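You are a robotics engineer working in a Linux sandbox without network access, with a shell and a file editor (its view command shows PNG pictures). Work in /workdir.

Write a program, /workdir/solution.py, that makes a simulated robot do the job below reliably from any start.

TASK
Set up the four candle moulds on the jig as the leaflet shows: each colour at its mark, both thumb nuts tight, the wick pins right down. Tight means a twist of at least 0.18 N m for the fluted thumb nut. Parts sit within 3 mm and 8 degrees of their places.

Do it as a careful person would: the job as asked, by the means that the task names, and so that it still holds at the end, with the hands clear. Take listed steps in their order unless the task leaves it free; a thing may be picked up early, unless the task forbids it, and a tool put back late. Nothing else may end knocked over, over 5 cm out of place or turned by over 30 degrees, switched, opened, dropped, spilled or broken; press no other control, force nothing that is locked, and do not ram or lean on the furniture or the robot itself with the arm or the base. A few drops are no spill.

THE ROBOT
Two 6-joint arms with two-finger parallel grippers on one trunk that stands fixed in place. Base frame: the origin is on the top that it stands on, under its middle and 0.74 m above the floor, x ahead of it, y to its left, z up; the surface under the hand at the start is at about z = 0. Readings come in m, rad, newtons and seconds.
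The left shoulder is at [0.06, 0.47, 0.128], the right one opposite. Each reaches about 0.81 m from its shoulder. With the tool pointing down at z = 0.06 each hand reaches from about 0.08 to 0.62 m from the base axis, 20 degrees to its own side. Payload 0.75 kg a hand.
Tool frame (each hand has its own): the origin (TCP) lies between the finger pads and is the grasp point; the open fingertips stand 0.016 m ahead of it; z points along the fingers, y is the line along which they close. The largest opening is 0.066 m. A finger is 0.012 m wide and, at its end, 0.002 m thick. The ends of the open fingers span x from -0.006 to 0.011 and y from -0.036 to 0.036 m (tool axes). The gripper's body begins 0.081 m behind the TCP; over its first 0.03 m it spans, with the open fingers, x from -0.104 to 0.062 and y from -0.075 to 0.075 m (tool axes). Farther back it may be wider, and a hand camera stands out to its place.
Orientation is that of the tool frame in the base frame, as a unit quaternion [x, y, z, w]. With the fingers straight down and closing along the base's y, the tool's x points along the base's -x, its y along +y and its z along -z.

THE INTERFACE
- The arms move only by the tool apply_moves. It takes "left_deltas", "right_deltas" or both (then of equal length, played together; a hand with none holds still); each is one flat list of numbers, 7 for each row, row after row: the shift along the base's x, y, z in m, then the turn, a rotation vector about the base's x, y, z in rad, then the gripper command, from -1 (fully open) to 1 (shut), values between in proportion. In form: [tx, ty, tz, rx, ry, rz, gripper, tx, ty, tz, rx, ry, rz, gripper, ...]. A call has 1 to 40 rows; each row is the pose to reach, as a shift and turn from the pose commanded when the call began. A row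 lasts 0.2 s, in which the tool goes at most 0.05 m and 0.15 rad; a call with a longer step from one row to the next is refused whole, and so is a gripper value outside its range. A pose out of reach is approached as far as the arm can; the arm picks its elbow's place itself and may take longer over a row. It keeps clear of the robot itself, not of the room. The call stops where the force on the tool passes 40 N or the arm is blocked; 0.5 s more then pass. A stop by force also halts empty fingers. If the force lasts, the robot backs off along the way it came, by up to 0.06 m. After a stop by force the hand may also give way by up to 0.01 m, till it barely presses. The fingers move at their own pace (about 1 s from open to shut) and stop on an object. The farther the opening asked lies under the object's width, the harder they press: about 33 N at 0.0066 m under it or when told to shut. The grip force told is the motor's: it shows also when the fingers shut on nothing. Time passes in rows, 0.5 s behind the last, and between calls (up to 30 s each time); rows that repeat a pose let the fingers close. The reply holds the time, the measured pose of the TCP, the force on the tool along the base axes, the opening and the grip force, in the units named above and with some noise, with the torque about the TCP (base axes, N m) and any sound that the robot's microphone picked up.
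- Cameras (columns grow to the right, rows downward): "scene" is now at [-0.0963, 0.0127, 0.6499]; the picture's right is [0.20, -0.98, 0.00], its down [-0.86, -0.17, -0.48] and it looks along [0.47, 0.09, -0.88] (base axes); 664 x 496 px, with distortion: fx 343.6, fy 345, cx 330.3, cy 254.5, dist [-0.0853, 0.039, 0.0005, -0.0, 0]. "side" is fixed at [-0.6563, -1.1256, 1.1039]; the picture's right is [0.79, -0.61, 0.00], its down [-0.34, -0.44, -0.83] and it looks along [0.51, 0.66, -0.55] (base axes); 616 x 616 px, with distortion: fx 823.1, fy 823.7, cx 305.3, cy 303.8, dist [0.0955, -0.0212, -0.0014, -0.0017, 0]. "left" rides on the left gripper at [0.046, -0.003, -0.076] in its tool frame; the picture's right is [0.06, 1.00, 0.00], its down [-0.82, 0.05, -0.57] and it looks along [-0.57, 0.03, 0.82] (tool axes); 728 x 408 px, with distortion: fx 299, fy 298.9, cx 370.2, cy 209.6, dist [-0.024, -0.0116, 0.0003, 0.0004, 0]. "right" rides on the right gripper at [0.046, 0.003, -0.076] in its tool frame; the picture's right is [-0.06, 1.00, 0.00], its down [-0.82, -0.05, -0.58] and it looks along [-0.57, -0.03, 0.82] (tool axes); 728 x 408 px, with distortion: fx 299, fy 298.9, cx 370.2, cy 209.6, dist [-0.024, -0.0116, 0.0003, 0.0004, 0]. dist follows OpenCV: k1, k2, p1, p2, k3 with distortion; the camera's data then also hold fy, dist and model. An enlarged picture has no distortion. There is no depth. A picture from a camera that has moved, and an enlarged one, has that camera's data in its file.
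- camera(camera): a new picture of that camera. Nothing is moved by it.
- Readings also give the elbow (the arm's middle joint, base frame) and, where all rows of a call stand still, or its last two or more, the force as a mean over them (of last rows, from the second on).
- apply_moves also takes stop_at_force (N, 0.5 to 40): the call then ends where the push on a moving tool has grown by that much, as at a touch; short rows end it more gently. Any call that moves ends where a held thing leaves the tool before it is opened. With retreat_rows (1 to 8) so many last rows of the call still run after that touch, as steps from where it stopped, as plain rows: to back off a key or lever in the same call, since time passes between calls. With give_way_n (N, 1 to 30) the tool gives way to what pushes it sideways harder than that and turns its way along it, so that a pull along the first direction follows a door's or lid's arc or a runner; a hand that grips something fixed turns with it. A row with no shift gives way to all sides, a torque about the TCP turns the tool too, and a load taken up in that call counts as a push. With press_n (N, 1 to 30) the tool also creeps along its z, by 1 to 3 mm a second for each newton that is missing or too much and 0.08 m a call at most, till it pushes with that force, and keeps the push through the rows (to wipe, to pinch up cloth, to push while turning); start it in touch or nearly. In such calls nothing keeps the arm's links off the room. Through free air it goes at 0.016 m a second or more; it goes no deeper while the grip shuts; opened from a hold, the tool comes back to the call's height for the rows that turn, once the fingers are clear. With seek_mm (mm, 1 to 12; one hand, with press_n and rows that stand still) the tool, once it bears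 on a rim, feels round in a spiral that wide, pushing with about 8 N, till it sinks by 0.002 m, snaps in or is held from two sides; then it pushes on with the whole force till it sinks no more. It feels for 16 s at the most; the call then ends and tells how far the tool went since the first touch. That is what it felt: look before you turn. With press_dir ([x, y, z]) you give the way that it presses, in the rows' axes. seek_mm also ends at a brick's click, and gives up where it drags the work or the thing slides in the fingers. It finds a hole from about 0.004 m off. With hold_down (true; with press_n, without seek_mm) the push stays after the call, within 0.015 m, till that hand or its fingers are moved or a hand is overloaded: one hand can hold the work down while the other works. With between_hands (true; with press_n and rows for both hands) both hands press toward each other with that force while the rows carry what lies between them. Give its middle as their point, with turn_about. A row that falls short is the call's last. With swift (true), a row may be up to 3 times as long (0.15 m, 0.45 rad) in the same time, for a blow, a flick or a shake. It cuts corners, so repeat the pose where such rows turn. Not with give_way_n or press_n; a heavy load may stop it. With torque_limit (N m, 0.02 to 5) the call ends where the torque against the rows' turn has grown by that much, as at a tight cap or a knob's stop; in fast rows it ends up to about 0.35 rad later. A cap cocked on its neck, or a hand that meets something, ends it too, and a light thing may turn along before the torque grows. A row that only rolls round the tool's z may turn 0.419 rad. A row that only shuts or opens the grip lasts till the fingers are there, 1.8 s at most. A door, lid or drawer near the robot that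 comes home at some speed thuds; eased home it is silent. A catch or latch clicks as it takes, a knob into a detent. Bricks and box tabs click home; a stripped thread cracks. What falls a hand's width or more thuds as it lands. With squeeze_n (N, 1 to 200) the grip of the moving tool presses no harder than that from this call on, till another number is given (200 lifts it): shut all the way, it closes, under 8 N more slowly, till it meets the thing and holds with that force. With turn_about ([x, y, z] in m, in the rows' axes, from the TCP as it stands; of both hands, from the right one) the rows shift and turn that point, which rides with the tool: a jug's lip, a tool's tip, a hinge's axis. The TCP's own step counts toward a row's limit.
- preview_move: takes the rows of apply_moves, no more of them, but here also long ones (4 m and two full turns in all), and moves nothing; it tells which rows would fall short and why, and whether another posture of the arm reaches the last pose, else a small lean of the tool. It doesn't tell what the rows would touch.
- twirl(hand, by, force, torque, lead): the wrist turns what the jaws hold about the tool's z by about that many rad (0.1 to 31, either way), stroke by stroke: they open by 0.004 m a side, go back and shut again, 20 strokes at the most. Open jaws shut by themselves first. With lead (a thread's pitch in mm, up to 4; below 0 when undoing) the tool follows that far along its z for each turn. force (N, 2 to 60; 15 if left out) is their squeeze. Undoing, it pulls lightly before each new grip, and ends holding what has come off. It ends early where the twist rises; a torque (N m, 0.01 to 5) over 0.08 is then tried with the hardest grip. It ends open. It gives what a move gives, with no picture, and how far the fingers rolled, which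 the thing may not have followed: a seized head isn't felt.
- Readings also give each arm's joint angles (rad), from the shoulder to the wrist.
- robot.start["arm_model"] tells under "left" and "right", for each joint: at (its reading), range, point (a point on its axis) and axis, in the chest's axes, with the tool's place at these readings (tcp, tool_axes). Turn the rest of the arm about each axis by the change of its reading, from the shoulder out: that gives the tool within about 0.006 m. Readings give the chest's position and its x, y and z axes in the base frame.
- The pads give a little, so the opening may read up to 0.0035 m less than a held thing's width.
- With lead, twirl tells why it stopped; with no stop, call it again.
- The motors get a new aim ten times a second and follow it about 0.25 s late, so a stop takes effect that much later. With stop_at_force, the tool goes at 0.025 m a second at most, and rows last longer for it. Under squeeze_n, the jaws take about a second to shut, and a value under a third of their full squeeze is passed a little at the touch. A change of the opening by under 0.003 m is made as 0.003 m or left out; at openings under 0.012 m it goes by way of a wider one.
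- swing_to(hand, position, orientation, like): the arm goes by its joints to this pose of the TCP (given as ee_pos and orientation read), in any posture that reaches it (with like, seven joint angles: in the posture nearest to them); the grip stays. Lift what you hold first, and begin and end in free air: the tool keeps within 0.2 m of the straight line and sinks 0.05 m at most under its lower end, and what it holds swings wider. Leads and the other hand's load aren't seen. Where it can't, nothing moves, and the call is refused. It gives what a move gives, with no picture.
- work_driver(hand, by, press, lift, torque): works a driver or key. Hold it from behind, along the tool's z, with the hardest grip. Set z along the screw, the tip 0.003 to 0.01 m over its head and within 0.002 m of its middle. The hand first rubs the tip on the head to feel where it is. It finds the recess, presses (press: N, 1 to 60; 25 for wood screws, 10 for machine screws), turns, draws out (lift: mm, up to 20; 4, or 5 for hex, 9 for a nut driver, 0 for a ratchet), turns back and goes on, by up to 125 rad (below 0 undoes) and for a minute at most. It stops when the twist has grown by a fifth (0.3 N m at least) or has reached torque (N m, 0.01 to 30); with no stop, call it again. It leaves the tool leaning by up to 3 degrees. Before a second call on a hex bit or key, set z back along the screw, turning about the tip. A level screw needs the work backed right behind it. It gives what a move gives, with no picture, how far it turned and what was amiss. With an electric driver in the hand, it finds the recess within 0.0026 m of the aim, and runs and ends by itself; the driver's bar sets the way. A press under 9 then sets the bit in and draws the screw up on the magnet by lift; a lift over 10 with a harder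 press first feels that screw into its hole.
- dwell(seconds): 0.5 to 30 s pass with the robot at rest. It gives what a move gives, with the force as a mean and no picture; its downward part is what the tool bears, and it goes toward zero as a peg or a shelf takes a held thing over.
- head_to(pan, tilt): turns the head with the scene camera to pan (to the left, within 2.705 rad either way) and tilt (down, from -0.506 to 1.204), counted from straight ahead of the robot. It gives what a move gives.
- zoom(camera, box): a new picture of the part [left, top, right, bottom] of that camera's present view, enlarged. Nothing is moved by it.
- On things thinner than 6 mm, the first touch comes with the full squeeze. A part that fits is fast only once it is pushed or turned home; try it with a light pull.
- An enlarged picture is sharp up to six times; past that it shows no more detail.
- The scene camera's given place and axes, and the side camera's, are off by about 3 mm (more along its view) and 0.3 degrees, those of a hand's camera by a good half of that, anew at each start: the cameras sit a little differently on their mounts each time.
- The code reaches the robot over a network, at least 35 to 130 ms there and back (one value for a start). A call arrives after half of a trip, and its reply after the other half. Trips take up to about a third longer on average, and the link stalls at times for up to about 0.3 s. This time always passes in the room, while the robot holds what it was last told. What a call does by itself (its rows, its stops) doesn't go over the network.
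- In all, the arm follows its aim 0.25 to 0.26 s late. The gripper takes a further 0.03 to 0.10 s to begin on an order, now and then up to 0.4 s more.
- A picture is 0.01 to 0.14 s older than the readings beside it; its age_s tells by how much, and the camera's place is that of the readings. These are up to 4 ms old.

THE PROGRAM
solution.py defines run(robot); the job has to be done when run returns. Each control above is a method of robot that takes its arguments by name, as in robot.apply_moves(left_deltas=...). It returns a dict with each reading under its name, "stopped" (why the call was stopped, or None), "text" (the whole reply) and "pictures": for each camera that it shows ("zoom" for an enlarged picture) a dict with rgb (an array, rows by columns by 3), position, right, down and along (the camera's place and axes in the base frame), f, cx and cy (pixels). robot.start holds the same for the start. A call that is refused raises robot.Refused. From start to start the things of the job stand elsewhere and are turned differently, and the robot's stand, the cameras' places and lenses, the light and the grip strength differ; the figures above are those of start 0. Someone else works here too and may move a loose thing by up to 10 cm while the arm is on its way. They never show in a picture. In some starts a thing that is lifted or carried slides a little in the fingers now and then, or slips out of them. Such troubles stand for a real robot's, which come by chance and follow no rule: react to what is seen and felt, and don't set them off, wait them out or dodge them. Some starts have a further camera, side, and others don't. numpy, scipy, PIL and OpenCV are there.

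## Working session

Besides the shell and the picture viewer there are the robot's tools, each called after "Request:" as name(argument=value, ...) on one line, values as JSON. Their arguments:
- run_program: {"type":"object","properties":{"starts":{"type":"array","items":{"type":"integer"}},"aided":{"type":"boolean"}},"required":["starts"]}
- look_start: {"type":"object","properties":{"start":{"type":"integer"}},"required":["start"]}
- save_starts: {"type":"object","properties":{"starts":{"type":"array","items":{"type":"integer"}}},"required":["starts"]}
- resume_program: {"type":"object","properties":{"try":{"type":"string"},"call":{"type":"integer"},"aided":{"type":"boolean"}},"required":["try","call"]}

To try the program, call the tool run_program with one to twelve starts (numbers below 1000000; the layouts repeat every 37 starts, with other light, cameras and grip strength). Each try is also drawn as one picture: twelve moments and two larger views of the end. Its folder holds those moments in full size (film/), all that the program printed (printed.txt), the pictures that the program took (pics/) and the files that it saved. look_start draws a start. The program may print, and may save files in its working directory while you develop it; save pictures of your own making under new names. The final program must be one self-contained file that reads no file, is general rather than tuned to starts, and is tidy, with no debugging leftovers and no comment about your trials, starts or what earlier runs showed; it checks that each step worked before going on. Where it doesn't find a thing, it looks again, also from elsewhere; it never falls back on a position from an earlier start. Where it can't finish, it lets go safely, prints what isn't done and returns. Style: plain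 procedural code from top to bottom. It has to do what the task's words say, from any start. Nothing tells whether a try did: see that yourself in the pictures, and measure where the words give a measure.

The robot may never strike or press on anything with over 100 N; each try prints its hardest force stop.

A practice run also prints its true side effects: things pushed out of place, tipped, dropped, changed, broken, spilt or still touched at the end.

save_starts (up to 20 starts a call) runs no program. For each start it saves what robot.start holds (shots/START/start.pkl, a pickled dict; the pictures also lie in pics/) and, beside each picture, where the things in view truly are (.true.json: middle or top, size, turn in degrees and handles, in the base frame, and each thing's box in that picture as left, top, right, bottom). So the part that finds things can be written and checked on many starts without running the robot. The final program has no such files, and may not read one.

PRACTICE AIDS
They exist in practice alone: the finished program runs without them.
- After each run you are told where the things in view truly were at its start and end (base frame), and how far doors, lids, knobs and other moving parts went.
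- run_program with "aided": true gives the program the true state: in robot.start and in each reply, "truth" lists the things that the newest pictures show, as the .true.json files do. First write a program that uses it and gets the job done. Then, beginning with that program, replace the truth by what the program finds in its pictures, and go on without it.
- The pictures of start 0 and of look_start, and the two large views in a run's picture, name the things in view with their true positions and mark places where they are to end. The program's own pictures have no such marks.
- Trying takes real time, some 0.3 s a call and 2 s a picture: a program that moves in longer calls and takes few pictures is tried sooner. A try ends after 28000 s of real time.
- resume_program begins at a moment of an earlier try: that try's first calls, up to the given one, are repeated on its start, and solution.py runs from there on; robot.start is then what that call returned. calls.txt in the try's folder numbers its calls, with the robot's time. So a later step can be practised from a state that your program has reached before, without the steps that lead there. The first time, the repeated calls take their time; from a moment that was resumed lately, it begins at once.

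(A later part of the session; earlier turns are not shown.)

View /tmp/a.png

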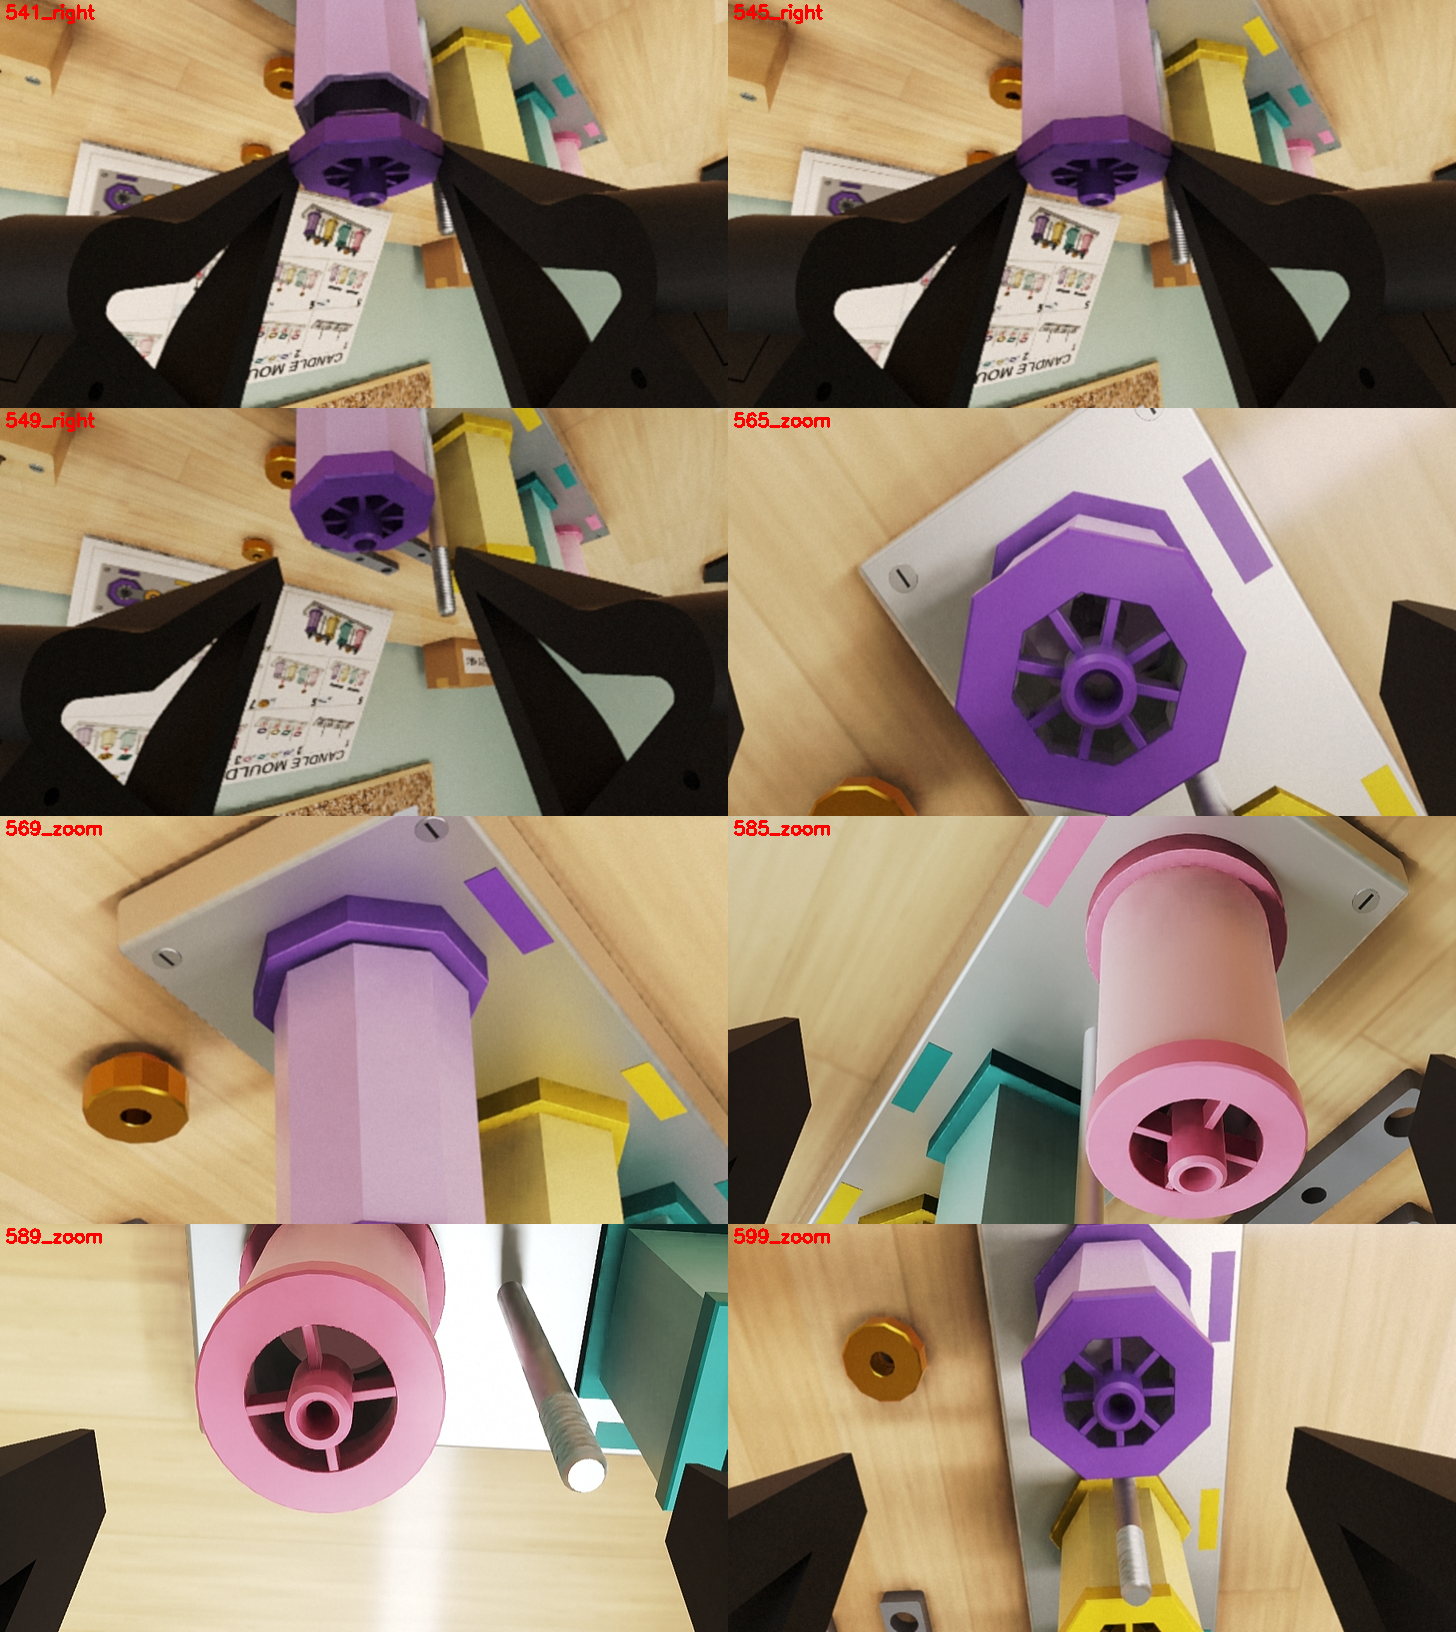

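Request:
run_program(starts=[500003,612345,777778,314159,271828,900001,123456,32,33,34,35,36])

```text
start 500003: the program ran to its end; ended at 1461 s after 1050 calls; force stops 0; side effects: none; picture: runs/030_start500003/film.png
truly, at the start (base frame, m): round mould seal middle [0.259, -0.427, 0.004], turned 28.0 degrees; round mould tube middle [0.385, 0.118, 0.035], turned -51.0 degrees; round centring cap middle [0.171, 0.151, 0.012], turned 21.0 degrees; wick pin middle [0.426, -0.251, 0.058], turned -90.0 degrees; square mould seal middle [0.166, -0.003, 0.004], turned 3.0 degrees; square mould tube middle [0.254, 0.348, 0.035], turned -27.0 degrees; square centring cap middle [0.154, 0.073, 0.012], turned -80.0 degrees; wick pin middle [0.426, -0.291, 0.058], turned -90.0 degrees; hexagonal mould seal middle [0.522, 0.216, 0.004], turned 29.0 degrees; hexagonal mould tube middle [0.483, 0.125, 0.035], turned 3.0 degrees; hexagonal centring cap middle [0.354, -0.337, 0.012], turned 61.0 degrees; wick pin middle [0.426, -0.331, 0.058], turned -90.0 degrees; octagonal mould seal middle [0.375, 0.282, 0.004], turned -177.0 degrees; octagonal mould tube middle [0.35, 0.392, 0.035], turned 154.0 degrees; octagonal centring cap middle [0.336, -0.244, 0.012], turned 84.0 degrees; wick pin middle [0.426, -0.371, 0.058], turned -90.0 degrees
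truly, at the end (base frame, m): round mould seal middle [0.29, 0.127, 0.02], turned 91.0 degrees; round mould tube middle [0.29, 0.128, 0.059], turned -66.0 degrees; round centring cap middle [0.291, 0.127, 0.1], turned 36.0 degrees; wick pin middle [0.29, -0.037, 0.076], turned -60.0 degrees; square mould seal middle [0.29, 0.038, 0.02], turned 0.0 degrees; square mould tube middle [0.29, 0.038, 0.059], turned -90.0 degrees; square centring cap middle [0.29, 0.038, 0.099], turned -90.0 degrees; wick pin middle [0.29, -0.128, 0.076], turned -19.0 degrees; hexagonal mould seal middle [0.29, -0.038, 0.02], turned -30.0 degrees; hexagonal mould tube middle [0.29, -0.038, 0.059], turned 30.0 degrees; hexagonal centring cap middle [0.29, -0.037, 0.1], turned -30.0 degrees; wick pin middle [0.29, 0.038, 0.076], turned -30.0 degrees; octagonal mould seal middle [0.29, -0.128, 0.02], turned 90.0 degrees; octagonal mould tube middle [0.29, -0.128, 0.059], turned -90.0 degrees; octagonal centring cap middle [0.29, -0.128, 0.099], turned 90.0 degrees; wick pin middle [0.291, 0.127, 0.076], turned 68.0 degrees
The right nut has borne a twist of 0.31 N m.
The left nut has borne a twist of 0.31 N m.
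Trouble: the right arm was stopped: stopped in row 2 (right hand): the held thing left the tool; the commanded pose is now the measured one.
Trouble: the pin has slipped out of the fingers.
All four moulds are set up.

start 612345: the program ran to its end; ended at 1392 s after 966 calls; force stops 0; side effects: none; picture: runs/030_start612345/film.png
truly, at the start (base frame, m): round mould seal middle [0.206, -0.393, 0.004], turned -129.0 degrees; round mould tube middle [0.236, 0.273, 0.035], turned 116.0 degrees; round centring cap middle [0.118, 0.34, 0.012], turned -11.0 degrees; wick pin middle [0.426, -0.251, 0.058], turned -90.0 degrees; square mould seal middle [0.193, -0.165, 0.004], turned -95.0 degrees; square mould tube middle [0.392, 0.148, 0.035], turned -91.0 degrees; square centring cap middle [0.521, -0.052, 0.012], turned 177.0 degrees; wick pin middle [0.426, -0.291, 0.058], turned -90.0 degrees; hexagonal mould seal middle [0.334, 0.268, 0.004], turned -129.0 degrees; hexagonal mould tube middle [0.139, 0.176, 0.035], turned 159.0 degrees; hexagonal centring cap middle [0.164, -0.044, 0.012], turned 119.0 degrees; wick pin middle [0.426, -0.331, 0.058], turned -90.0 degrees; octagonal mould seal middle [0.131, 0.052, 0.004], turned 122.0 degrees; octagonal mould tube middle [0.466, 0.302, 0.035], turned 120.0 degrees; octagonal centring cap middle [0.268, -0.273, 0.012], turned 10.0 degrees; wick pin middle [0.426, -0.371, 0.058], turned -90.0 degrees
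truly, at the end (base frame, m): round mould seal middle [0.29, 0.128, 0.02], turned -68.0 degrees; round mould tube middle [0.291, 0.128, 0.059], turned 100.0 degrees; round centring cap middle [0.291, 0.129, 0.1], turned -12.0 degrees; wick pin middle [0.29, -0.127, 0.076], turned -30.0 degrees; square mould seal middle [0.29, 0.038, 0.02], turned -90.0 degrees; square mould tube middle [0.29, 0.038, 0.059], turned 180.0 degrees; square centring cap middle [0.29, 0.039, 0.099], turned -90.0 degrees; wick pin middle [0.29, -0.037, 0.076], turned 118.0 degrees; hexagonal mould seal middle [0.29, -0.038, 0.02], turned -150.0 degrees; hexagonal mould tube middle [0.29, -0.038, 0.059], turned 150.0 degrees; hexagonal centring cap middle [0.29, -0.038, 0.1], turned 91.0 degrees; wick pin middle [0.291, 0.039, 0.076], turned -31.0 degrees; octagonal mould seal middle [0.29, -0.128, 0.02], turned 92.0 degrees; octagonal mould tube middle [0.29, -0.128, 0.059], turned 46.0 degrees; octagonal centring cap middle [0.29, -0.128, 0.099], turned 1.0 degrees; wick pin middle [0.291, 0.128, 0.076], turned 150.0 degrees
The right nut has borne a twist of 0.30 N m.
The left nut has borne a twist of 0.31 N m.
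All four moulds are set up.

start 777778: the program ran to its end; ended at 1483 s after 1069 calls; force stops 0; side effects: none; picture: runs/030_start777778/film.png
truly, at the start (base frame, m): round mould seal middle [0.517, -0.282, 0.004], turned -128.0 degrees; round mould tube middle [0.389, 0.366, 0.035], turned -16.0 degrees; round centring cap middle [0.498, -0.017, 0.012], turned -85.0 degrees; wick pin middle [0.426, -0.251, 0.058], turned -90.0 degrees; square mould seal middle [0.395, -0.494, 0.004], turned -173.0 degrees; square mould tube middle [0.123, 0.147, 0.035], turned -132.0 degrees; square centring cap middle [0.514, 0.26, 0.012], turned -93.0 degrees; wick pin middle [0.426, -0.291, 0.058], turned -90.0 degrees; hexagonal mould seal middle [0.41, 0.461, 0.004], turned 109.0 degrees; hexagonal mould tube middle [0.118, -0.043, 0.035], turned 11.0 degrees; hexagonal centring cap middle [0.196, -0.21, 0.012], turned -100.0 degrees; wick pin middle [0.426, -0.331, 0.058], turned -90.0 degrees; octagonal mould seal middle [0.427, 0.278, 0.004], turned 119.0 degrees; octagonal mould tube middle [0.409, 0.141, 0.035], turned -54.0 degrees; octagonal centring cap middle [0.493, -0.126, 0.012], turned -4.0 degrees; wick pin middle [0.426, -0.371, 0.058], turned -90.0 degrees
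truly, at the end (base frame, m): round mould seal middle [0.29, 0.128, 0.02], turned -31.0 degrees; round mould tube middle [0.289, 0.128, 0.059], turned -62.0 degrees; round centring cap middle [0.29, 0.128, 0.099], turned -86.0 degrees; wick pin middle [0.29, -0.127, 0.076], turned -31.0 degrees; square mould seal middle [0.29, 0.037, 0.02], turned -90.0 degrees; square mould tube middle [0.29, 0.038, 0.059], turned -180.0 degrees; square centring cap middle [0.29, 0.038, 0.099], turned 180.0 degrees; wick pin middle [0.29, -0.037, 0.076], turned -46.0 degrees; hexagonal mould seal middle [0.29, -0.038, 0.02], turned 30.0 degrees; hexagonal mould tube middle [0.29, -0.038, 0.059], turned -30.0 degrees; hexagonal centring cap middle [0.29, -0.038, 0.099], turned -90.0 degrees; wick pin middle [0.291, 0.038, 0.076], turned -29.0 degrees; octagonal mould seal middle [0.29, -0.128, 0.02], turned 1.0 degrees; octagonal mould tube middle [0.29, -0.128, 0.059], turned -89.0 degrees; octagonal centring cap middle [0.29, -0.128, 0.1], turned -44.0 degrees; wick pin middle [0.29, 0.127, 0.076], turned 122.0 degrees
The right nut has borne a twist of 0.30 N m.
The left nut has borne a twist of 0.30 N m.
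All four moulds are set up.

start 314159: the program ran to its end; ended at 1470 s after 1051 calls; force stops 0; side effects: none; picture: runs/030_start314159/film.png
truly, at the start (base frame, m): round mould seal middle [0.415, -0.184, 0.004], turned 33.0 degrees; round mould tube middle [0.152, -0.023, 0.035], turned 142.0 degrees; round centring cap middle [0.109, 0.069, 0.012], turned 160.0 degrees; wick pin middle [0.426, -0.251, 0.058], turned -90.0 degrees; square mould seal middle [0.179, -0.106, 0.004], turned -63.0 degrees; square mould tube middle [0.513, 0.101, 0.035], turned -4.0 degrees; square centring cap middle [0.383, 0.217, 0.012], turned -133.0 degrees; wick pin middle [0.426, -0.291, 0.058], turned -90.0 degrees; hexagonal mould seal middle [0.416, 0.384, 0.004], turned 115.0 degrees; hexagonal mould tube middle [0.466, 0.195, 0.035], turned 178.0 degrees; hexagonal centring cap middle [0.169, -0.221, 0.012], turned 143.0 degrees; wick pin middle [0.426, -0.331, 0.058], turned -90.0 degrees; octagonal mould seal middle [0.227, 0.232, 0.004], turned 60.0 degrees; octagonal mould tube middle [0.453, 0.259, 0.035], turned 179.0 degrees; octagonal centring cap middle [0.51, 0.007, 0.012], turned -11.0 degrees; wick pin middle [0.426, -0.371, 0.058], turned -90.0 degrees
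truly, at the end (base frame, m): round mould seal middle [0.29, 0.128, 0.02], turned 39.0 degrees; round mould tube middle [0.29, 0.128, 0.059], turned 162.0 degrees; round centring cap middle [0.29, 0.128, 0.1], turned -169.0 degrees; wick pin middle [0.29, -0.128, 0.076], turned -30.0 degrees; square mould seal middle [0.29, 0.038, 0.02], turned 0.0 degrees; square mould tube middle [0.29, 0.038, 0.059], turned -90.0 degrees; square centring cap middle [0.291, 0.038, 0.099], turned 180.0 degrees; wick pin middle [0.291, -0.038, 0.076], turned -45.0 degrees; hexagonal mould seal middle [0.29, -0.039, 0.02], turned 90.0 degrees; hexagonal mould tube middle [0.29, -0.038, 0.059], turned -150.0 degrees; hexagonal centring cap middle [0.291, -0.038, 0.1], turned 150.0 degrees; wick pin middle [0.291, 0.039, 0.076], turned -30.0 degrees; octagonal mould seal middle [0.29, -0.129, 0.02], turned -135.0 degrees; octagonal mould tube middle [0.29, -0.128, 0.059], turned 135.0 degrees; octagonal centring cap middle [0.29, -0.128, 0.099], turned -1.0 degrees; wick pin middle [0.29, 0.128, 0.076], turned -29.0 degrees
Trouble: the purple seal is not where it was.
The right nut has borne a twist of 0.31 N m.
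The left nut has borne a twist of 0.31 N m.
All four moulds are set up.

start 271828: the program ran to its end; ended at 1453 s after 1087 calls; force stops 0; side effects: none; picture: runs/030_start271828/film.png
truly, at the start (base frame, m): round mould seal middle [0.076, -0.208, 0.004], turned -146.0 degrees; round mould tube middle [0.492, 0.151, 0.035], turned 64.0 degrees; round centring cap middle [0.393, 0.127, 0.012], turned -120.0 degrees; wick pin middle [0.426, -0.251, 0.058], turned -90.0 degrees; square mould seal middle [0.483, -0.221, 0.004], turned -165.0 degrees; square mould tube middle [0.524, 0.417, 0.035], turned -91.0 degrees; square centring cap middle [0.406, 0.35, 0.012], turned 9.0 degrees; wick pin middle [0.426, -0.291, 0.058], turned -90.0 degrees; hexagonal mould seal middle [0.138, 0.294, 0.004], turned -27.0 degrees; hexagonal mould tube middle [0.125, 0.031, 0.035], turned 159.0 degrees; hexagonal centring cap middle [0.169, -0.108, 0.012], turned 83.0 degrees; wick pin middle [0.426, -0.331, 0.058], turned -90.0 degrees; octagonal mould seal middle [0.303, 0.24, 0.004], turned -114.0 degrees; octagonal mould tube middle [0.423, 0.263, 0.035], turned 105.0 degrees; octagonal centring cap middle [0.202, 0.025, 0.012], turned 174.0 degrees; wick pin middle [0.426, -0.371, 0.058], turned -90.0 degrees
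truly, at the end (base frame, m): round mould seal middle [0.29, 0.127, 0.02], turned -118.0 degrees; round mould tube middle [0.29, 0.128, 0.059], turned 59.0 degrees; round centring cap middle [0.29, 0.128, 0.099], turned -140.0 degrees; wick pin middle [0.29, -0.038, 0.076], turned 134.0 degrees; square mould seal middle [0.289, 0.038, 0.02], turned 90.0 degrees; square mould tube middle [0.29, 0.038, 0.059], turned -180.0 degrees; square centring cap middle [0.29, 0.037, 0.099], turned -90.0 degrees; wick pin middle [0.29, -0.128, 0.076], turned -30.0 degrees; hexagonal mould seal middle [0.291, -0.038, 0.02], turned 90.0 degrees; hexagonal mould tube middle [0.29, -0.038, 0.059], turned 150.0 degrees; hexagonal centring cap middle [0.29, -0.038, 0.1], turned 90.0 degrees; wick pin middle [0.29, 0.038, 0.076], turned -31.0 degrees; octagonal mould seal middle [0.29, -0.128, 0.02], turned 135.0 degrees; octagonal mould tube middle [0.29, -0.128, 0.059], turned 45.0 degrees; octagonal centring cap middle [0.29, -0.128, 0.099], turned -135.0 degrees; wick pin middle [0.291, 0.128, 0.076], turned -31.0 degrees
Trouble: the bar is not where it was.
The right nut has borne a twist of 0.31 N m.
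The left nut has borne a twist of 0.30 N m.
All four moulds are set up.

start 900001: the program ran to its end; ended at 1536 s after 1117 calls; force stops 0; side effects: none; picture: runs/030_start900001/film.png
truly, at the start (base frame, m): round mould seal middle [0.307, -0.25, 0.004], turned 156.0 degrees; round mould tube middle [0.16, 0.171, 0.035], turned -151.0 degrees; round centring cap middle [0.429, 0.525, 0.012], turned 105.0 degrees; wick pin middle [0.376, -0.101, 0.058], turned -90.0 degrees; square mould seal middle [0.019, 0.105, 0.004], turned -167.0 degrees; square mould tube middle [0.174, 0.335, 0.019], turned -55.0 degrees; square centring cap middle [0.349, 0.501, 0.012], turned -151.0 degrees; wick pin middle [0.376, -0.141, 0.058], turned -90.0 degrees; hexagonal mould seal middle [0.238, 0.406, 0.004], turned 19.0 degrees; hexagonal mould tube middle [0.129, 0.292, 0.035], turned 108.0 degrees; hexagonal centring cap middle [0.139, -0.213, 0.012], turned -91.0 degrees; wick pin middle [0.376, -0.181, 0.058], turned -90.0 degrees; octagonal mould seal middle [0.44, 0.297, 0.004], turned 60.0 degrees; octagonal mould tube middle [0.35, 0.428, 0.035], turned 10.0 degrees; octagonal centring cap middle [0.247, -0.132, 0.012], turned 120.0 degrees; wick pin middle [0.376, -0.221, 0.058], turned -90.0 degrees
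truly, at the end (base frame, m): round mould seal middle [0.241, 0.278, 0.02], turned -60.0 degrees; round mould tube middle [0.24, 0.278, 0.059], turned -151.0 degrees; round centring cap middle [0.24, 0.277, 0.099], turned 60.0 degrees; wick pin middle [0.241, 0.278, 0.076], turned -13.0 degrees; square mould seal middle [0.24, 0.188, 0.02], turned 90.0 degrees; square mould tube middle [0.24, 0.188, 0.059], turned 0.0 degrees; square centring cap middle [0.241, 0.187, 0.099], turned 90.0 degrees; wick pin middle [0.24, 0.023, 0.076], turned -45.0 degrees; hexagonal mould seal middle [0.24, 0.112, 0.02], turned 90.0 degrees; hexagonal mould tube middle [0.24, 0.112, 0.059], turned 150.0 degrees; hexagonal centring cap middle [0.241, 0.112, 0.099], turned 30.0 degrees; wick pin middle [0.241, 0.113, 0.076], turned -149.0 degrees; octagonal mould seal middle [0.24, 0.021, 0.02], turned -135.0 degrees; octagonal mould tube middle [0.24, 0.022, 0.059], turned -90.0 degrees; octagonal centring cap middle [0.24, 0.022, 0.099], turned 135.0 degrees; wick pin middle [0.241, 0.187, 0.076], turned -45.0 degrees
Trouble: the teal seal is not where it was.
The left nut has borne a twist of 0.32 N m.
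Trouble: the right nut does not go in.
The right nut has borne a twist of 0.31 N m.
All four moulds are set up.

start 123456: the program ran to its end; ended at 1247 s after 990 calls; force stops 0; side effects: none; picture: runs/030_start123456/film.png
truly, at the start (base frame, m): round mould seal middle [0.125, -0.223, 0.004], turned 24.0 degrees; round mould tube middle [0.408, 0.254, 0.035], turned 13.0 degrees; round centring cap middle [0.096, 0.04, 0.012], turned 1.0 degrees; wick pin middle [0.426, -0.351, 0.058], turned -90.0 degrees; square mould seal middle [0.529, -0.385, 0.004], turned -6.0 degrees; square mould tube middle [0.541, 0.184, 0.035], turned 24.0 degrees; square centring cap middle [0.197, 0.041, 0.012], turned -34.0 degrees; wick pin middle [0.426, -0.391, 0.058], turned -90.0 degrees; hexagonal mould seal middle [0.456, 0.108, 0.004], turned -137.0 degrees; hexagonal mould tube middle [0.441, 0.346, 0.035], turned 87.0 degrees; hexagonal centring cap middle [0.13, -0.056, 0.012], turned -173.0 degrees; wick pin middle [0.426, -0.431, 0.058], turned -90.0 degrees; octagonal mould seal middle [0.302, 0.248, 0.004], turned -164.0 degrees; octagonal mould tube middle [0.49, -0.038, 0.035], turned 175.0 degrees; octagonal centring cap middle [0.521, -0.227, 0.012], turned -27.0 degrees; wick pin middle [0.426, -0.471, 0.058], turned -90.0 degrees
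truly, at the end (base frame, m): round mould seal middle [0.29, 0.028, 0.02], turned 60.0 degrees; round mould tube middle [0.29, 0.027, 0.059], turned -17.0 degrees; round centring cap middle [0.29, 0.028, 0.1], turned 61.0 degrees; wick pin middle [0.289, -0.228, 0.076], turned -15.0 degrees; square mould seal middle [0.29, -0.062, 0.02], turned 0.0 degrees; square mould tube middle [0.29, -0.062, 0.059], turned 0.0 degrees; square centring cap middle [0.29, -0.061, 0.099], turned -90.0 degrees; wick pin middle [0.291, -0.137, 0.076], turned -59.0 degrees; hexagonal mould seal middle [0.29, -0.138, 0.02], turned -150.0 degrees; hexagonal mould tube middle [0.29, -0.138, 0.059], turned 30.0 degrees; hexagonal centring cap middle [0.291, -0.138, 0.1], turned 150.0 degrees; wick pin middle [0.29, -0.061, 0.076], turned -45.0 degrees; octagonal mould seal middle [0.29, -0.228, 0.02], turned 135.0 degrees; octagonal mould tube middle [0.29, -0.228, 0.059], turned 180.0 degrees; octagonal centring cap middle [0.29, -0.228, 0.099], turned -135.0 degrees; wick pin middle [0.29, 0.028, 0.076], turned -30.0 degrees
The left nut has borne a twist of 0.32 N m.
The right nut has borne a twist of 0.32 N m.
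All four moulds are set up.

start 32: the program ran to its end; ended at 1353 s after 1001 calls; force stops 0; side effects: none; picture: runs/030_start32/film.png
truly, at the start (base frame, m): round mould seal middle [0.206, -0.393, 0.004], turned -129.0 degrees; round mould tube middle [0.236, 0.273, 0.035], turned 116.0 degrees; round centring cap middle [0.118, 0.34, 0.012], turned -11.0 degrees; wick pin middle [0.426, -0.251, 0.058], turned -90.0 degrees; square mould seal middle [0.193, -0.165, 0.004], turned -95.0 degrees; square mould tube middle [0.392, 0.148, 0.035], turned -91.0 degrees; square centring cap middle [0.521, -0.052, 0.012], turned 177.0 degrees; wick pin middle [0.426, -0.291, 0.058], turned -90.0 degrees; hexagonal mould seal middle [0.334, 0.268, 0.004], turned -129.0 degrees; hexagonal mould tube middle [0.139, 0.176, 0.035], turned 159.0 degrees; hexagonal centring cap middle [0.164, -0.044, 0.012], turned 119.0 degrees; wick pin middle [0.426, -0.331, 0.058], turned -90.0 degrees; octagonal mould seal middle [0.131, 0.052, 0.004], turned 122.0 degrees; octagonal mould tube middle [0.466, 0.302, 0.035], turned 120.0 degrees; octagonal centring cap middle [0.268, -0.273, 0.012], turned 10.0 degrees; wick pin middle [0.426, -0.371, 0.058], turned -90.0 degrees
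truly, at the end (base frame, m): round mould seal middle [0.29, 0.128, 0.02], turned -78.0 degrees; round mould tube middle [0.29, 0.128, 0.059], turned 85.0 degrees; round centring cap middle [0.29, 0.128, 0.1], turned -13.0 degrees; wick pin middle [0.291, 0.128, 0.076], turned 136.0 degrees; square mould seal middle [0.29, 0.038, 0.02], turned -90.0 degrees; square mould tube middle [0.291, 0.038, 0.059], turned 180.0 degrees; square centring cap middle [0.29, 0.039, 0.099], turned -90.0 degrees; wick pin middle [0.29, -0.037, 0.076], turned 133.0 degrees; hexagonal mould seal middle [0.29, -0.038, 0.02], turned -150.0 degrees; hexagonal mould tube middle [0.29, -0.038, 0.059], turned 150.0 degrees; hexagonal centring cap middle [0.29, -0.038, 0.1], turned 90.0 degrees; wick pin middle [0.29, -0.128, 0.076], turned -15.0 degrees; octagonal mould seal middle [0.29, -0.129, 0.02], turned 90.0 degrees; octagonal mould tube middle [0.29, -0.128, 0.059], turned 46.0 degrees; octagonal centring cap middle [0.29, -0.128, 0.099], turned 0.0 degrees; wick pin middle [0.29, 0.039, 0.076], turned -29.0 degrees
Trouble: the pink cap is not where it was.
The right nut has borne a twist of 0.32 N m.
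The left nut has borne a twist of 0.37 N m.
All four moulds are set up.

start 33: the program ran to its end; ended at 1436 s after 1036 calls; force stops 1, the hardest at 49 N; side effects: none; picture: runs/030_start33/film.png
truly, at the start (base frame, m): round mould seal middle [0.366, -0.286, 0.004], turned -1.0 degrees; round mould tube middle [0.134, 0.242, 0.035], turned -118.0 degrees; round centring cap middle [0.198, 0.143, 0.012], turned 8.0 degrees; wick pin middle [0.426, -0.051, 0.058], turned -90.0 degrees; square mould seal middle [0.295, -0.087, 0.004], turned 137.0 degrees; square mould tube middle [0.097, 0.315, 0.035], turned -151.0 degrees; square centring cap middle [0.467, 0.63, 0.012], turned -126.0 degrees; wick pin middle [0.426, -0.091, 0.058], turned -90.0 degrees; hexagonal mould seal middle [0.237, 0.548, 0.004], turned -109.0 degrees; hexagonal mould tube middle [0.375, 0.298, 0.035], turned 30.0 degrees; hexagonal centring cap middle [0.154, -0.231, 0.012], turned -134.0 degrees; wick pin middle [0.426, -0.131, 0.058], turned -90.0 degrees; octagonal mould seal middle [0.344, 0.643, 0.004], turned 127.0 degrees; octagonal mould tube middle [0.461, 0.526, 0.035], turned 86.0 degrees; octagonal centring cap middle [0.536, -0.043, 0.012], turned -119.0 degrees; wick pin middle [0.426, -0.171, 0.058], turned -90.0 degrees
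truly, at the end (base frame, m): round mould seal middle [0.29, 0.328, 0.02], turned 62.0 degrees; round mould tube middle [0.29, 0.328, 0.059], turned -118.0 degrees; round centring cap middle [0.291, 0.328, 0.1], turned 38.0 degrees; wick pin middle [0.291, 0.327, 0.076], turned -104.0 degrees; square mould seal middle [0.291, 0.237, 0.02], turned 0.0 degrees; square mould tube middle [0.29, 0.238, 0.059], turned 180.0 degrees; square centring cap middle [0.291, 0.237, 0.099], turned 90.0 degrees; wick pin middle [0.291, 0.237, 0.076], turned -135.0 degrees; hexagonal mould seal middle [0.29, 0.162, 0.02], turned -89.0 degrees; hexagonal mould tube middle [0.29, 0.162, 0.059], turned -30.0 degrees; hexagonal centring cap middle [0.29, 0.162, 0.1], turned -90.0 degrees; wick pin middle [0.291, 0.073, 0.076], turned -60.0 degrees; octagonal mould seal middle [0.29, 0.072, 0.02], turned -45.0 degrees; octagonal mould tube middle [0.29, 0.072, 0.059], turned 0.0 degrees; octagonal centring cap middle [0.291, 0.072, 0.099], turned -135.0 degrees; wick pin middle [0.29, 0.162, 0.076], turned -135.0 degrees
Trouble: the left arm was stopped: stopped in row 2 (left hand): the force on the tool passed its limit at 49 N (the readings are from after the stop); the commanded pose is now the measured one.
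Trouble: the pink cap is not where it was.
The left nut has borne a twist of 0.32 N m.
The right nut has borne a twist of 0.31 N m.
All four moulds are set up.

start 34: the program ran to its end; ended at 1304 s after 945 calls; force stops 0; side effects: none; picture: runs/030_start34/film.png
truly, at the start (base frame, m): round mould seal middle [0.271, -0.347, 0.004], turned -19.0 degrees; round mould tube middle [0.327, 0.145, 0.035], turned -23.0 degrees; round centring cap middle [0.175, -0.179, 0.012], turned 118.0 degrees; wick pin middle [0.426, -0.351, 0.058], turned -90.0 degrees; square mould seal middle [0.121, -0.28, 0.004], turned 109.0 degrees; square mould tube middle [0.403, 0.03, 0.035], turned -80.0 degrees; square centring cap middle [0.242, 0.12, 0.012], turned 0.0 degrees; wick pin middle [0.426, -0.391, 0.058], turned -90.0 degrees; hexagonal mould seal middle [0.472, 0.334, 0.004], turned -162.0 degrees; hexagonal mould tube middle [0.168, 0.0, 0.035], turned -129.0 degrees; hexagonal centring cap middle [0.085, -0.178, 0.012], turned -151.0 degrees; wick pin middle [0.426, -0.431, 0.058], turned -90.0 degrees; octagonal mould seal middle [0.294, 0.243, 0.004], turned 107.0 degrees; octagonal mould tube middle [0.436, 0.184, 0.035], turned -18.0 degrees; octagonal centring cap middle [0.581, -0.353, 0.012], turned -121.0 degrees; wick pin middle [0.426, -0.471, 0.058], turned -90.0 degrees
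truly, at the end (base frame, m): round mould seal middle [0.29, 0.028, 0.02], turned 61.0 degrees; round mould tube middle [0.29, 0.028, 0.059], turned -53.0 degrees; round centring cap middle [0.291, 0.029, 0.1], turned 118.0 degrees; wick pin middle [0.291, 0.029, 0.076], turned 134.0 degrees; square mould seal middle [0.29, -0.063, 0.02], turned 0.0 degrees; square mould tube middle [0.29, -0.062, 0.059], turned -90.0 degrees; square centring cap middle [0.291, -0.062, 0.099], turned 0.0 degrees; wick pin middle [0.29, -0.228, 0.076], turned -15.0 degrees; hexagonal mould seal middle [0.289, -0.138, 0.02], turned 150.0 degrees; hexagonal mould tube middle [0.29, -0.138, 0.059], turned -150.0 degrees; hexagonal centring cap middle [0.291, -0.138, 0.1], turned -150.0 degrees; wick pin middle [0.291, -0.138, 0.076], turned -60.0 degrees; octagonal mould seal middle [0.291, -0.228, 0.02], turned 45.0 degrees; octagonal mould tube middle [0.29, -0.228, 0.059], turned -45.0 degrees; octagonal centring cap middle [0.29, -0.228, 0.099], turned 90.0 degrees; wick pin middle [0.291, -0.062, 0.076], turned 60.0 degrees
The left nut has borne a twist of 0.31 N m.
The right nut has borne a twist of 0.30 N m.
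All four moulds are set up.

start 35: the program ran to its end; ended at 1380 s after 950 calls; force stops 0; side effects: none; picture: runs/030_start35/film.png
truly, at the start (base frame, m): round mould seal middle [0.456, -0.235, 0.004], turned 20.0 degrees; round mould tube middle [0.271, 0.186, 0.035], turned -25.0 degrees; round centring cap middle [0.115, 0.041, 0.012], turned 136.0 degrees; wick pin middle [0.376, -0.301, 0.058], turned -90.0 degrees; square mould seal middle [0.085, -0.074, 0.004], turned 96.0 degrees; square mould tube middle [0.258, 0.37, 0.035], turned 64.0 degrees; square centring cap middle [0.101, 0.215, 0.012], turned 164.0 degrees; wick pin middle [0.376, -0.341, 0.058], turned -90.0 degrees; hexagonal mould seal middle [0.481, 0.287, 0.004], turned -60.0 degrees; hexagonal mould tube middle [0.141, -0.175, 0.035], turned -10.0 degrees; hexagonal centring cap middle [0.538, -0.333, 0.012], turned -87.0 degrees; wick pin middle [0.376, -0.381, 0.058], turned -90.0 degrees; octagonal mould seal middle [0.079, 0.3, 0.004], turned -112.0 degrees; octagonal mould tube middle [0.408, 0.083, 0.035], turned 21.0 degrees; octagonal centring cap middle [0.199, -0.265, 0.012], turned -160.0 degrees; wick pin middle [0.376, -0.421, 0.058], turned -90.0 degrees
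truly, at the end (base frame, m): round mould seal middle [0.241, 0.078, 0.02], turned 84.0 degrees; round mould tube middle [0.24, 0.078, 0.059], turned -25.0 degrees; round centring cap middle [0.24, 0.078, 0.1], turned 106.0 degrees; wick pin middle [0.24, 0.078, 0.076], turned 120.0 degrees; square mould seal middle [0.24, -0.012, 0.02], turned 0.0 degrees; square mould tube middle [0.24, -0.012, 0.059], turned 0.0 degrees; square centring cap middle [0.24, -0.011, 0.099], turned 180.0 degrees; wick pin middle [0.241, -0.177, 0.076], turned -15.0 degrees; hexagonal mould seal middle [0.24, -0.087, 0.02], turned -90.0 degrees; hexagonal mould tube middle [0.24, -0.088, 0.059], turned -30.0 degrees; hexagonal centring cap middle [0.239, -0.087, 0.099], turned -30.0 degrees; wick pin middle [0.24, -0.087, 0.076], turned -60.0 degrees; octagonal mould seal middle [0.24, -0.178, 0.02], turned -45.0 degrees; octagonal mould tube middle [0.24, -0.178, 0.059], turned 0.0 degrees; octagonal centring cap middle [0.241, -0.177, 0.1], turned 180.0 degrees; wick pin middle [0.241, -0.011, 0.076], turned 61.0 degrees
Trouble: the pink cap is not where it was.
The left nut has borne a twist of 0.32 N m.
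The right nut has borne a twist of 0.30 N m.
All four moulds are set up.

start 36: the program ran to its end; ended at 1224 s after 939 calls; force stops 0; side effects: none; picture: runs/030_start36/film.png
truly, at the start (base frame, m): round mould seal middle [0.12, -0.088, 0.004], turned -85.0 degrees; round mould tube middle [0.52, 0.101, 0.035], turned -100.0 degrees; round centring cap middle [0.287, 0.411, 0.012], turned -81.0 degrees; wick pin middle [0.426, -0.351, 0.058], turned -90.0 degrees; square mould seal middle [0.029, -0.237, 0.004], turned -108.0 degrees; square mould tube middle [0.4, 0.126, 0.035], turned 169.0 degrees; square centring cap middle [0.504, -0.176, 0.012], turned 25.0 degrees; wick pin middle [0.426, -0.391, 0.058], turned -90.0 degrees; hexagonal mould seal middle [0.119, 0.169, 0.004], turned -23.0 degrees; hexagonal mould tube middle [0.484, -0.263, 0.035], turned -152.0 degrees; hexagonal centring cap middle [0.355, -0.53, 0.012], turned 92.0 degrees; wick pin middle [0.426, -0.431, 0.058], turned -90.0 degrees; octagonal mould seal middle [0.393, 0.296, 0.004], turned -15.0 degrees; octagonal mould tube middle [0.444, 0.022, 0.035], turned -65.0 degrees; octagonal centring cap middle [0.106, -0.251, 0.012], turned -160.0 degrees; wick pin middle [0.426, -0.471, 0.058], turned -90.0 degrees
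truly, at the end (base frame, m): round mould seal middle [0.29, 0.028, 0.02], turned -72.0 degrees; round mould tube middle [0.29, 0.028, 0.059], turned -124.0 degrees; round centring cap middle [0.29, 0.029, 0.1], turned -125.0 degrees; wick pin middle [0.29, 0.029, 0.076], turned 120.0 degrees; square mould seal middle [0.29, -0.063, 0.02], turned 0.0 degrees; square mould tube middle [0.29, -0.062, 0.059], turned 90.0 degrees; square centring cap middle [0.29, -0.061, 0.099], turned -90.0 degrees; wick pin middle [0.29, -0.061, 0.076], turned -59.0 degrees; hexagonal mould seal middle [0.29, -0.138, 0.02], turned 90.0 degrees; hexagonal mould tube middle [0.29, -0.138, 0.059], turned -150.0 degrees; hexagonal centring cap middle [0.29, -0.138, 0.1], turned 150.0 degrees; wick pin middle [0.291, -0.138, 0.076], turned -59.0 degrees; octagonal mould seal middle [0.29, -0.227, 0.02], turned -136.0 degrees; octagonal mould tube middle [0.29, -0.228, 0.059], turned -90.0 degrees; octagonal centring cap middle [0.29, -0.227, 0.099], turned 180.0 degrees; wick pin middle [0.29, -0.227, 0.076], turned -1.0 degrees
Trouble: the purple seal is not where it was.
The left nut has borne a twist of 0.31 N m.
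The right nut has borne a twist of 0.32 N m.
All four moulds are set up.
```

```bash
cd /workdir; md5sum solution.py; ls; cat dev/end.py; ls runs | tail -30
```

```text
318e979fc61b631cbabf4aba301ea257  solution.py
__pycache__
dev
mont.py
pics
runs
shots
solution.py
src
start0
from off import *
import re
tag=sys.argv[1]; ims=[]
for d in sorted(glob.glob(f'../runs/{tag}_*')):
    Z=sorted(glob.glob(d+'/pics/*_zoom.png'),key=lambda f:int(os.path.basename(f).split('_')[0]))[-9:]
    vs=[make_view(load(f)) for f in Z]
    # find the jig roughly from purple and pink patches, then warp all tiles into one view
    f=1400; size=(2700,2000); tot=np.zeros(size[::-1]+(3,),np.float32); w=np.full(size[::-1],1e-6,np.float32)
    for t in vs:
        s=f/t['f'][0]; M=np.c_[np.eye(2)*s,np.array(size)/2-s*t['centre']]
        r,c=(np.minimum(np.arange(n),np.arange(n)[::-1]) for n in t['rgb'].shape[:2])
        fd=cv2.warpAffine(np.minimum.outer(r,c).astype(np.float32),M,size); tot+=cv2.warpAffine(t['rgb'],M,size)*fd[...,None]; w+=fd
    v=dict(vs[0],rgb=tot/w[...,None],f=np.array([f,f]),centre=np.array(size)/2,cache={})
    best=max(((sample(likeness(v,'purple'),project(v,np.array([[[x,y-0.128,0.06]]]))).sum()+sample(likeness(v,'pink'),project(v,np.array([[[x,y+0.128,0.06]]]))).sum()+sample(likeness(v,'teal'),project(v,np.array([[[x,y+0.038,0.06]]]))).sum(),x,y) for x in (0.24,0.29) for y in np.arange(-0.15,0.21,0.05)))
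    u=project(v,np.array([best[1],best[2],0.07])).astype(int)
    im=np.uint8(v['rgb'].clip(0,255))[u[1]-190:u[1]+190,u[0]-400:u[0]+400].copy()
    cv2.putText(im,os.path.basename(d),(5,20),0,0.7,(255,0,0),2); ims.append(im)
for k in range(0,len(ims),6):
    part=ims[k:k+6]; part+=[part[0]*0]*(6-len(part))
    cv2.imwrite(f'/tmp/end{k//6}.png',np.vstack([np.hstack(part[i:i+2]) for i in (0,2,4)])[:,:,::-1])
028_start157
028_start159
028_start160
028_start163
028_start166
028_start167
029_start20
029_start21
029_start22
029_start23
029_start24
029_start25
029_start26
029_start27
029_start28
029_start29
029_start30
029_start31
030_start123456
030_start271828
030_start314159
030_start32
030_start33
030_start34
030_start35
030_start36
030_start500003
030_start612345
030_start777778
030_start900001
```

```bash
cd /workdir/dev; python3 end.py 030; ls -la /tmp/end*.png; ls /workdir/runs/030_start33; cat /workdir/runs/030_start33/printed.txt
```

```text
-rw-r--r-- 1 agent agent 1980832 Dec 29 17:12 /tmp/end0.png
-rw-r--r-- 1 agent agent 2117394 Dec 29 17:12 /tmp/end1.png
calls.txt
film
film.png
pics
printed.txt
solution.py
Trouble: the left arm was stopped: stopped in row 2 (left hand): the force on the tool passed its limit at 49 N (the readings are from after the stop); the commanded pose is now the measured one.
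Trouble: the pink cap is not where it was.
The left nut has borne a twist of 0.32 N m.
The right nut has borne a twist of 0.31 N m.
All four moulds are set up.
```

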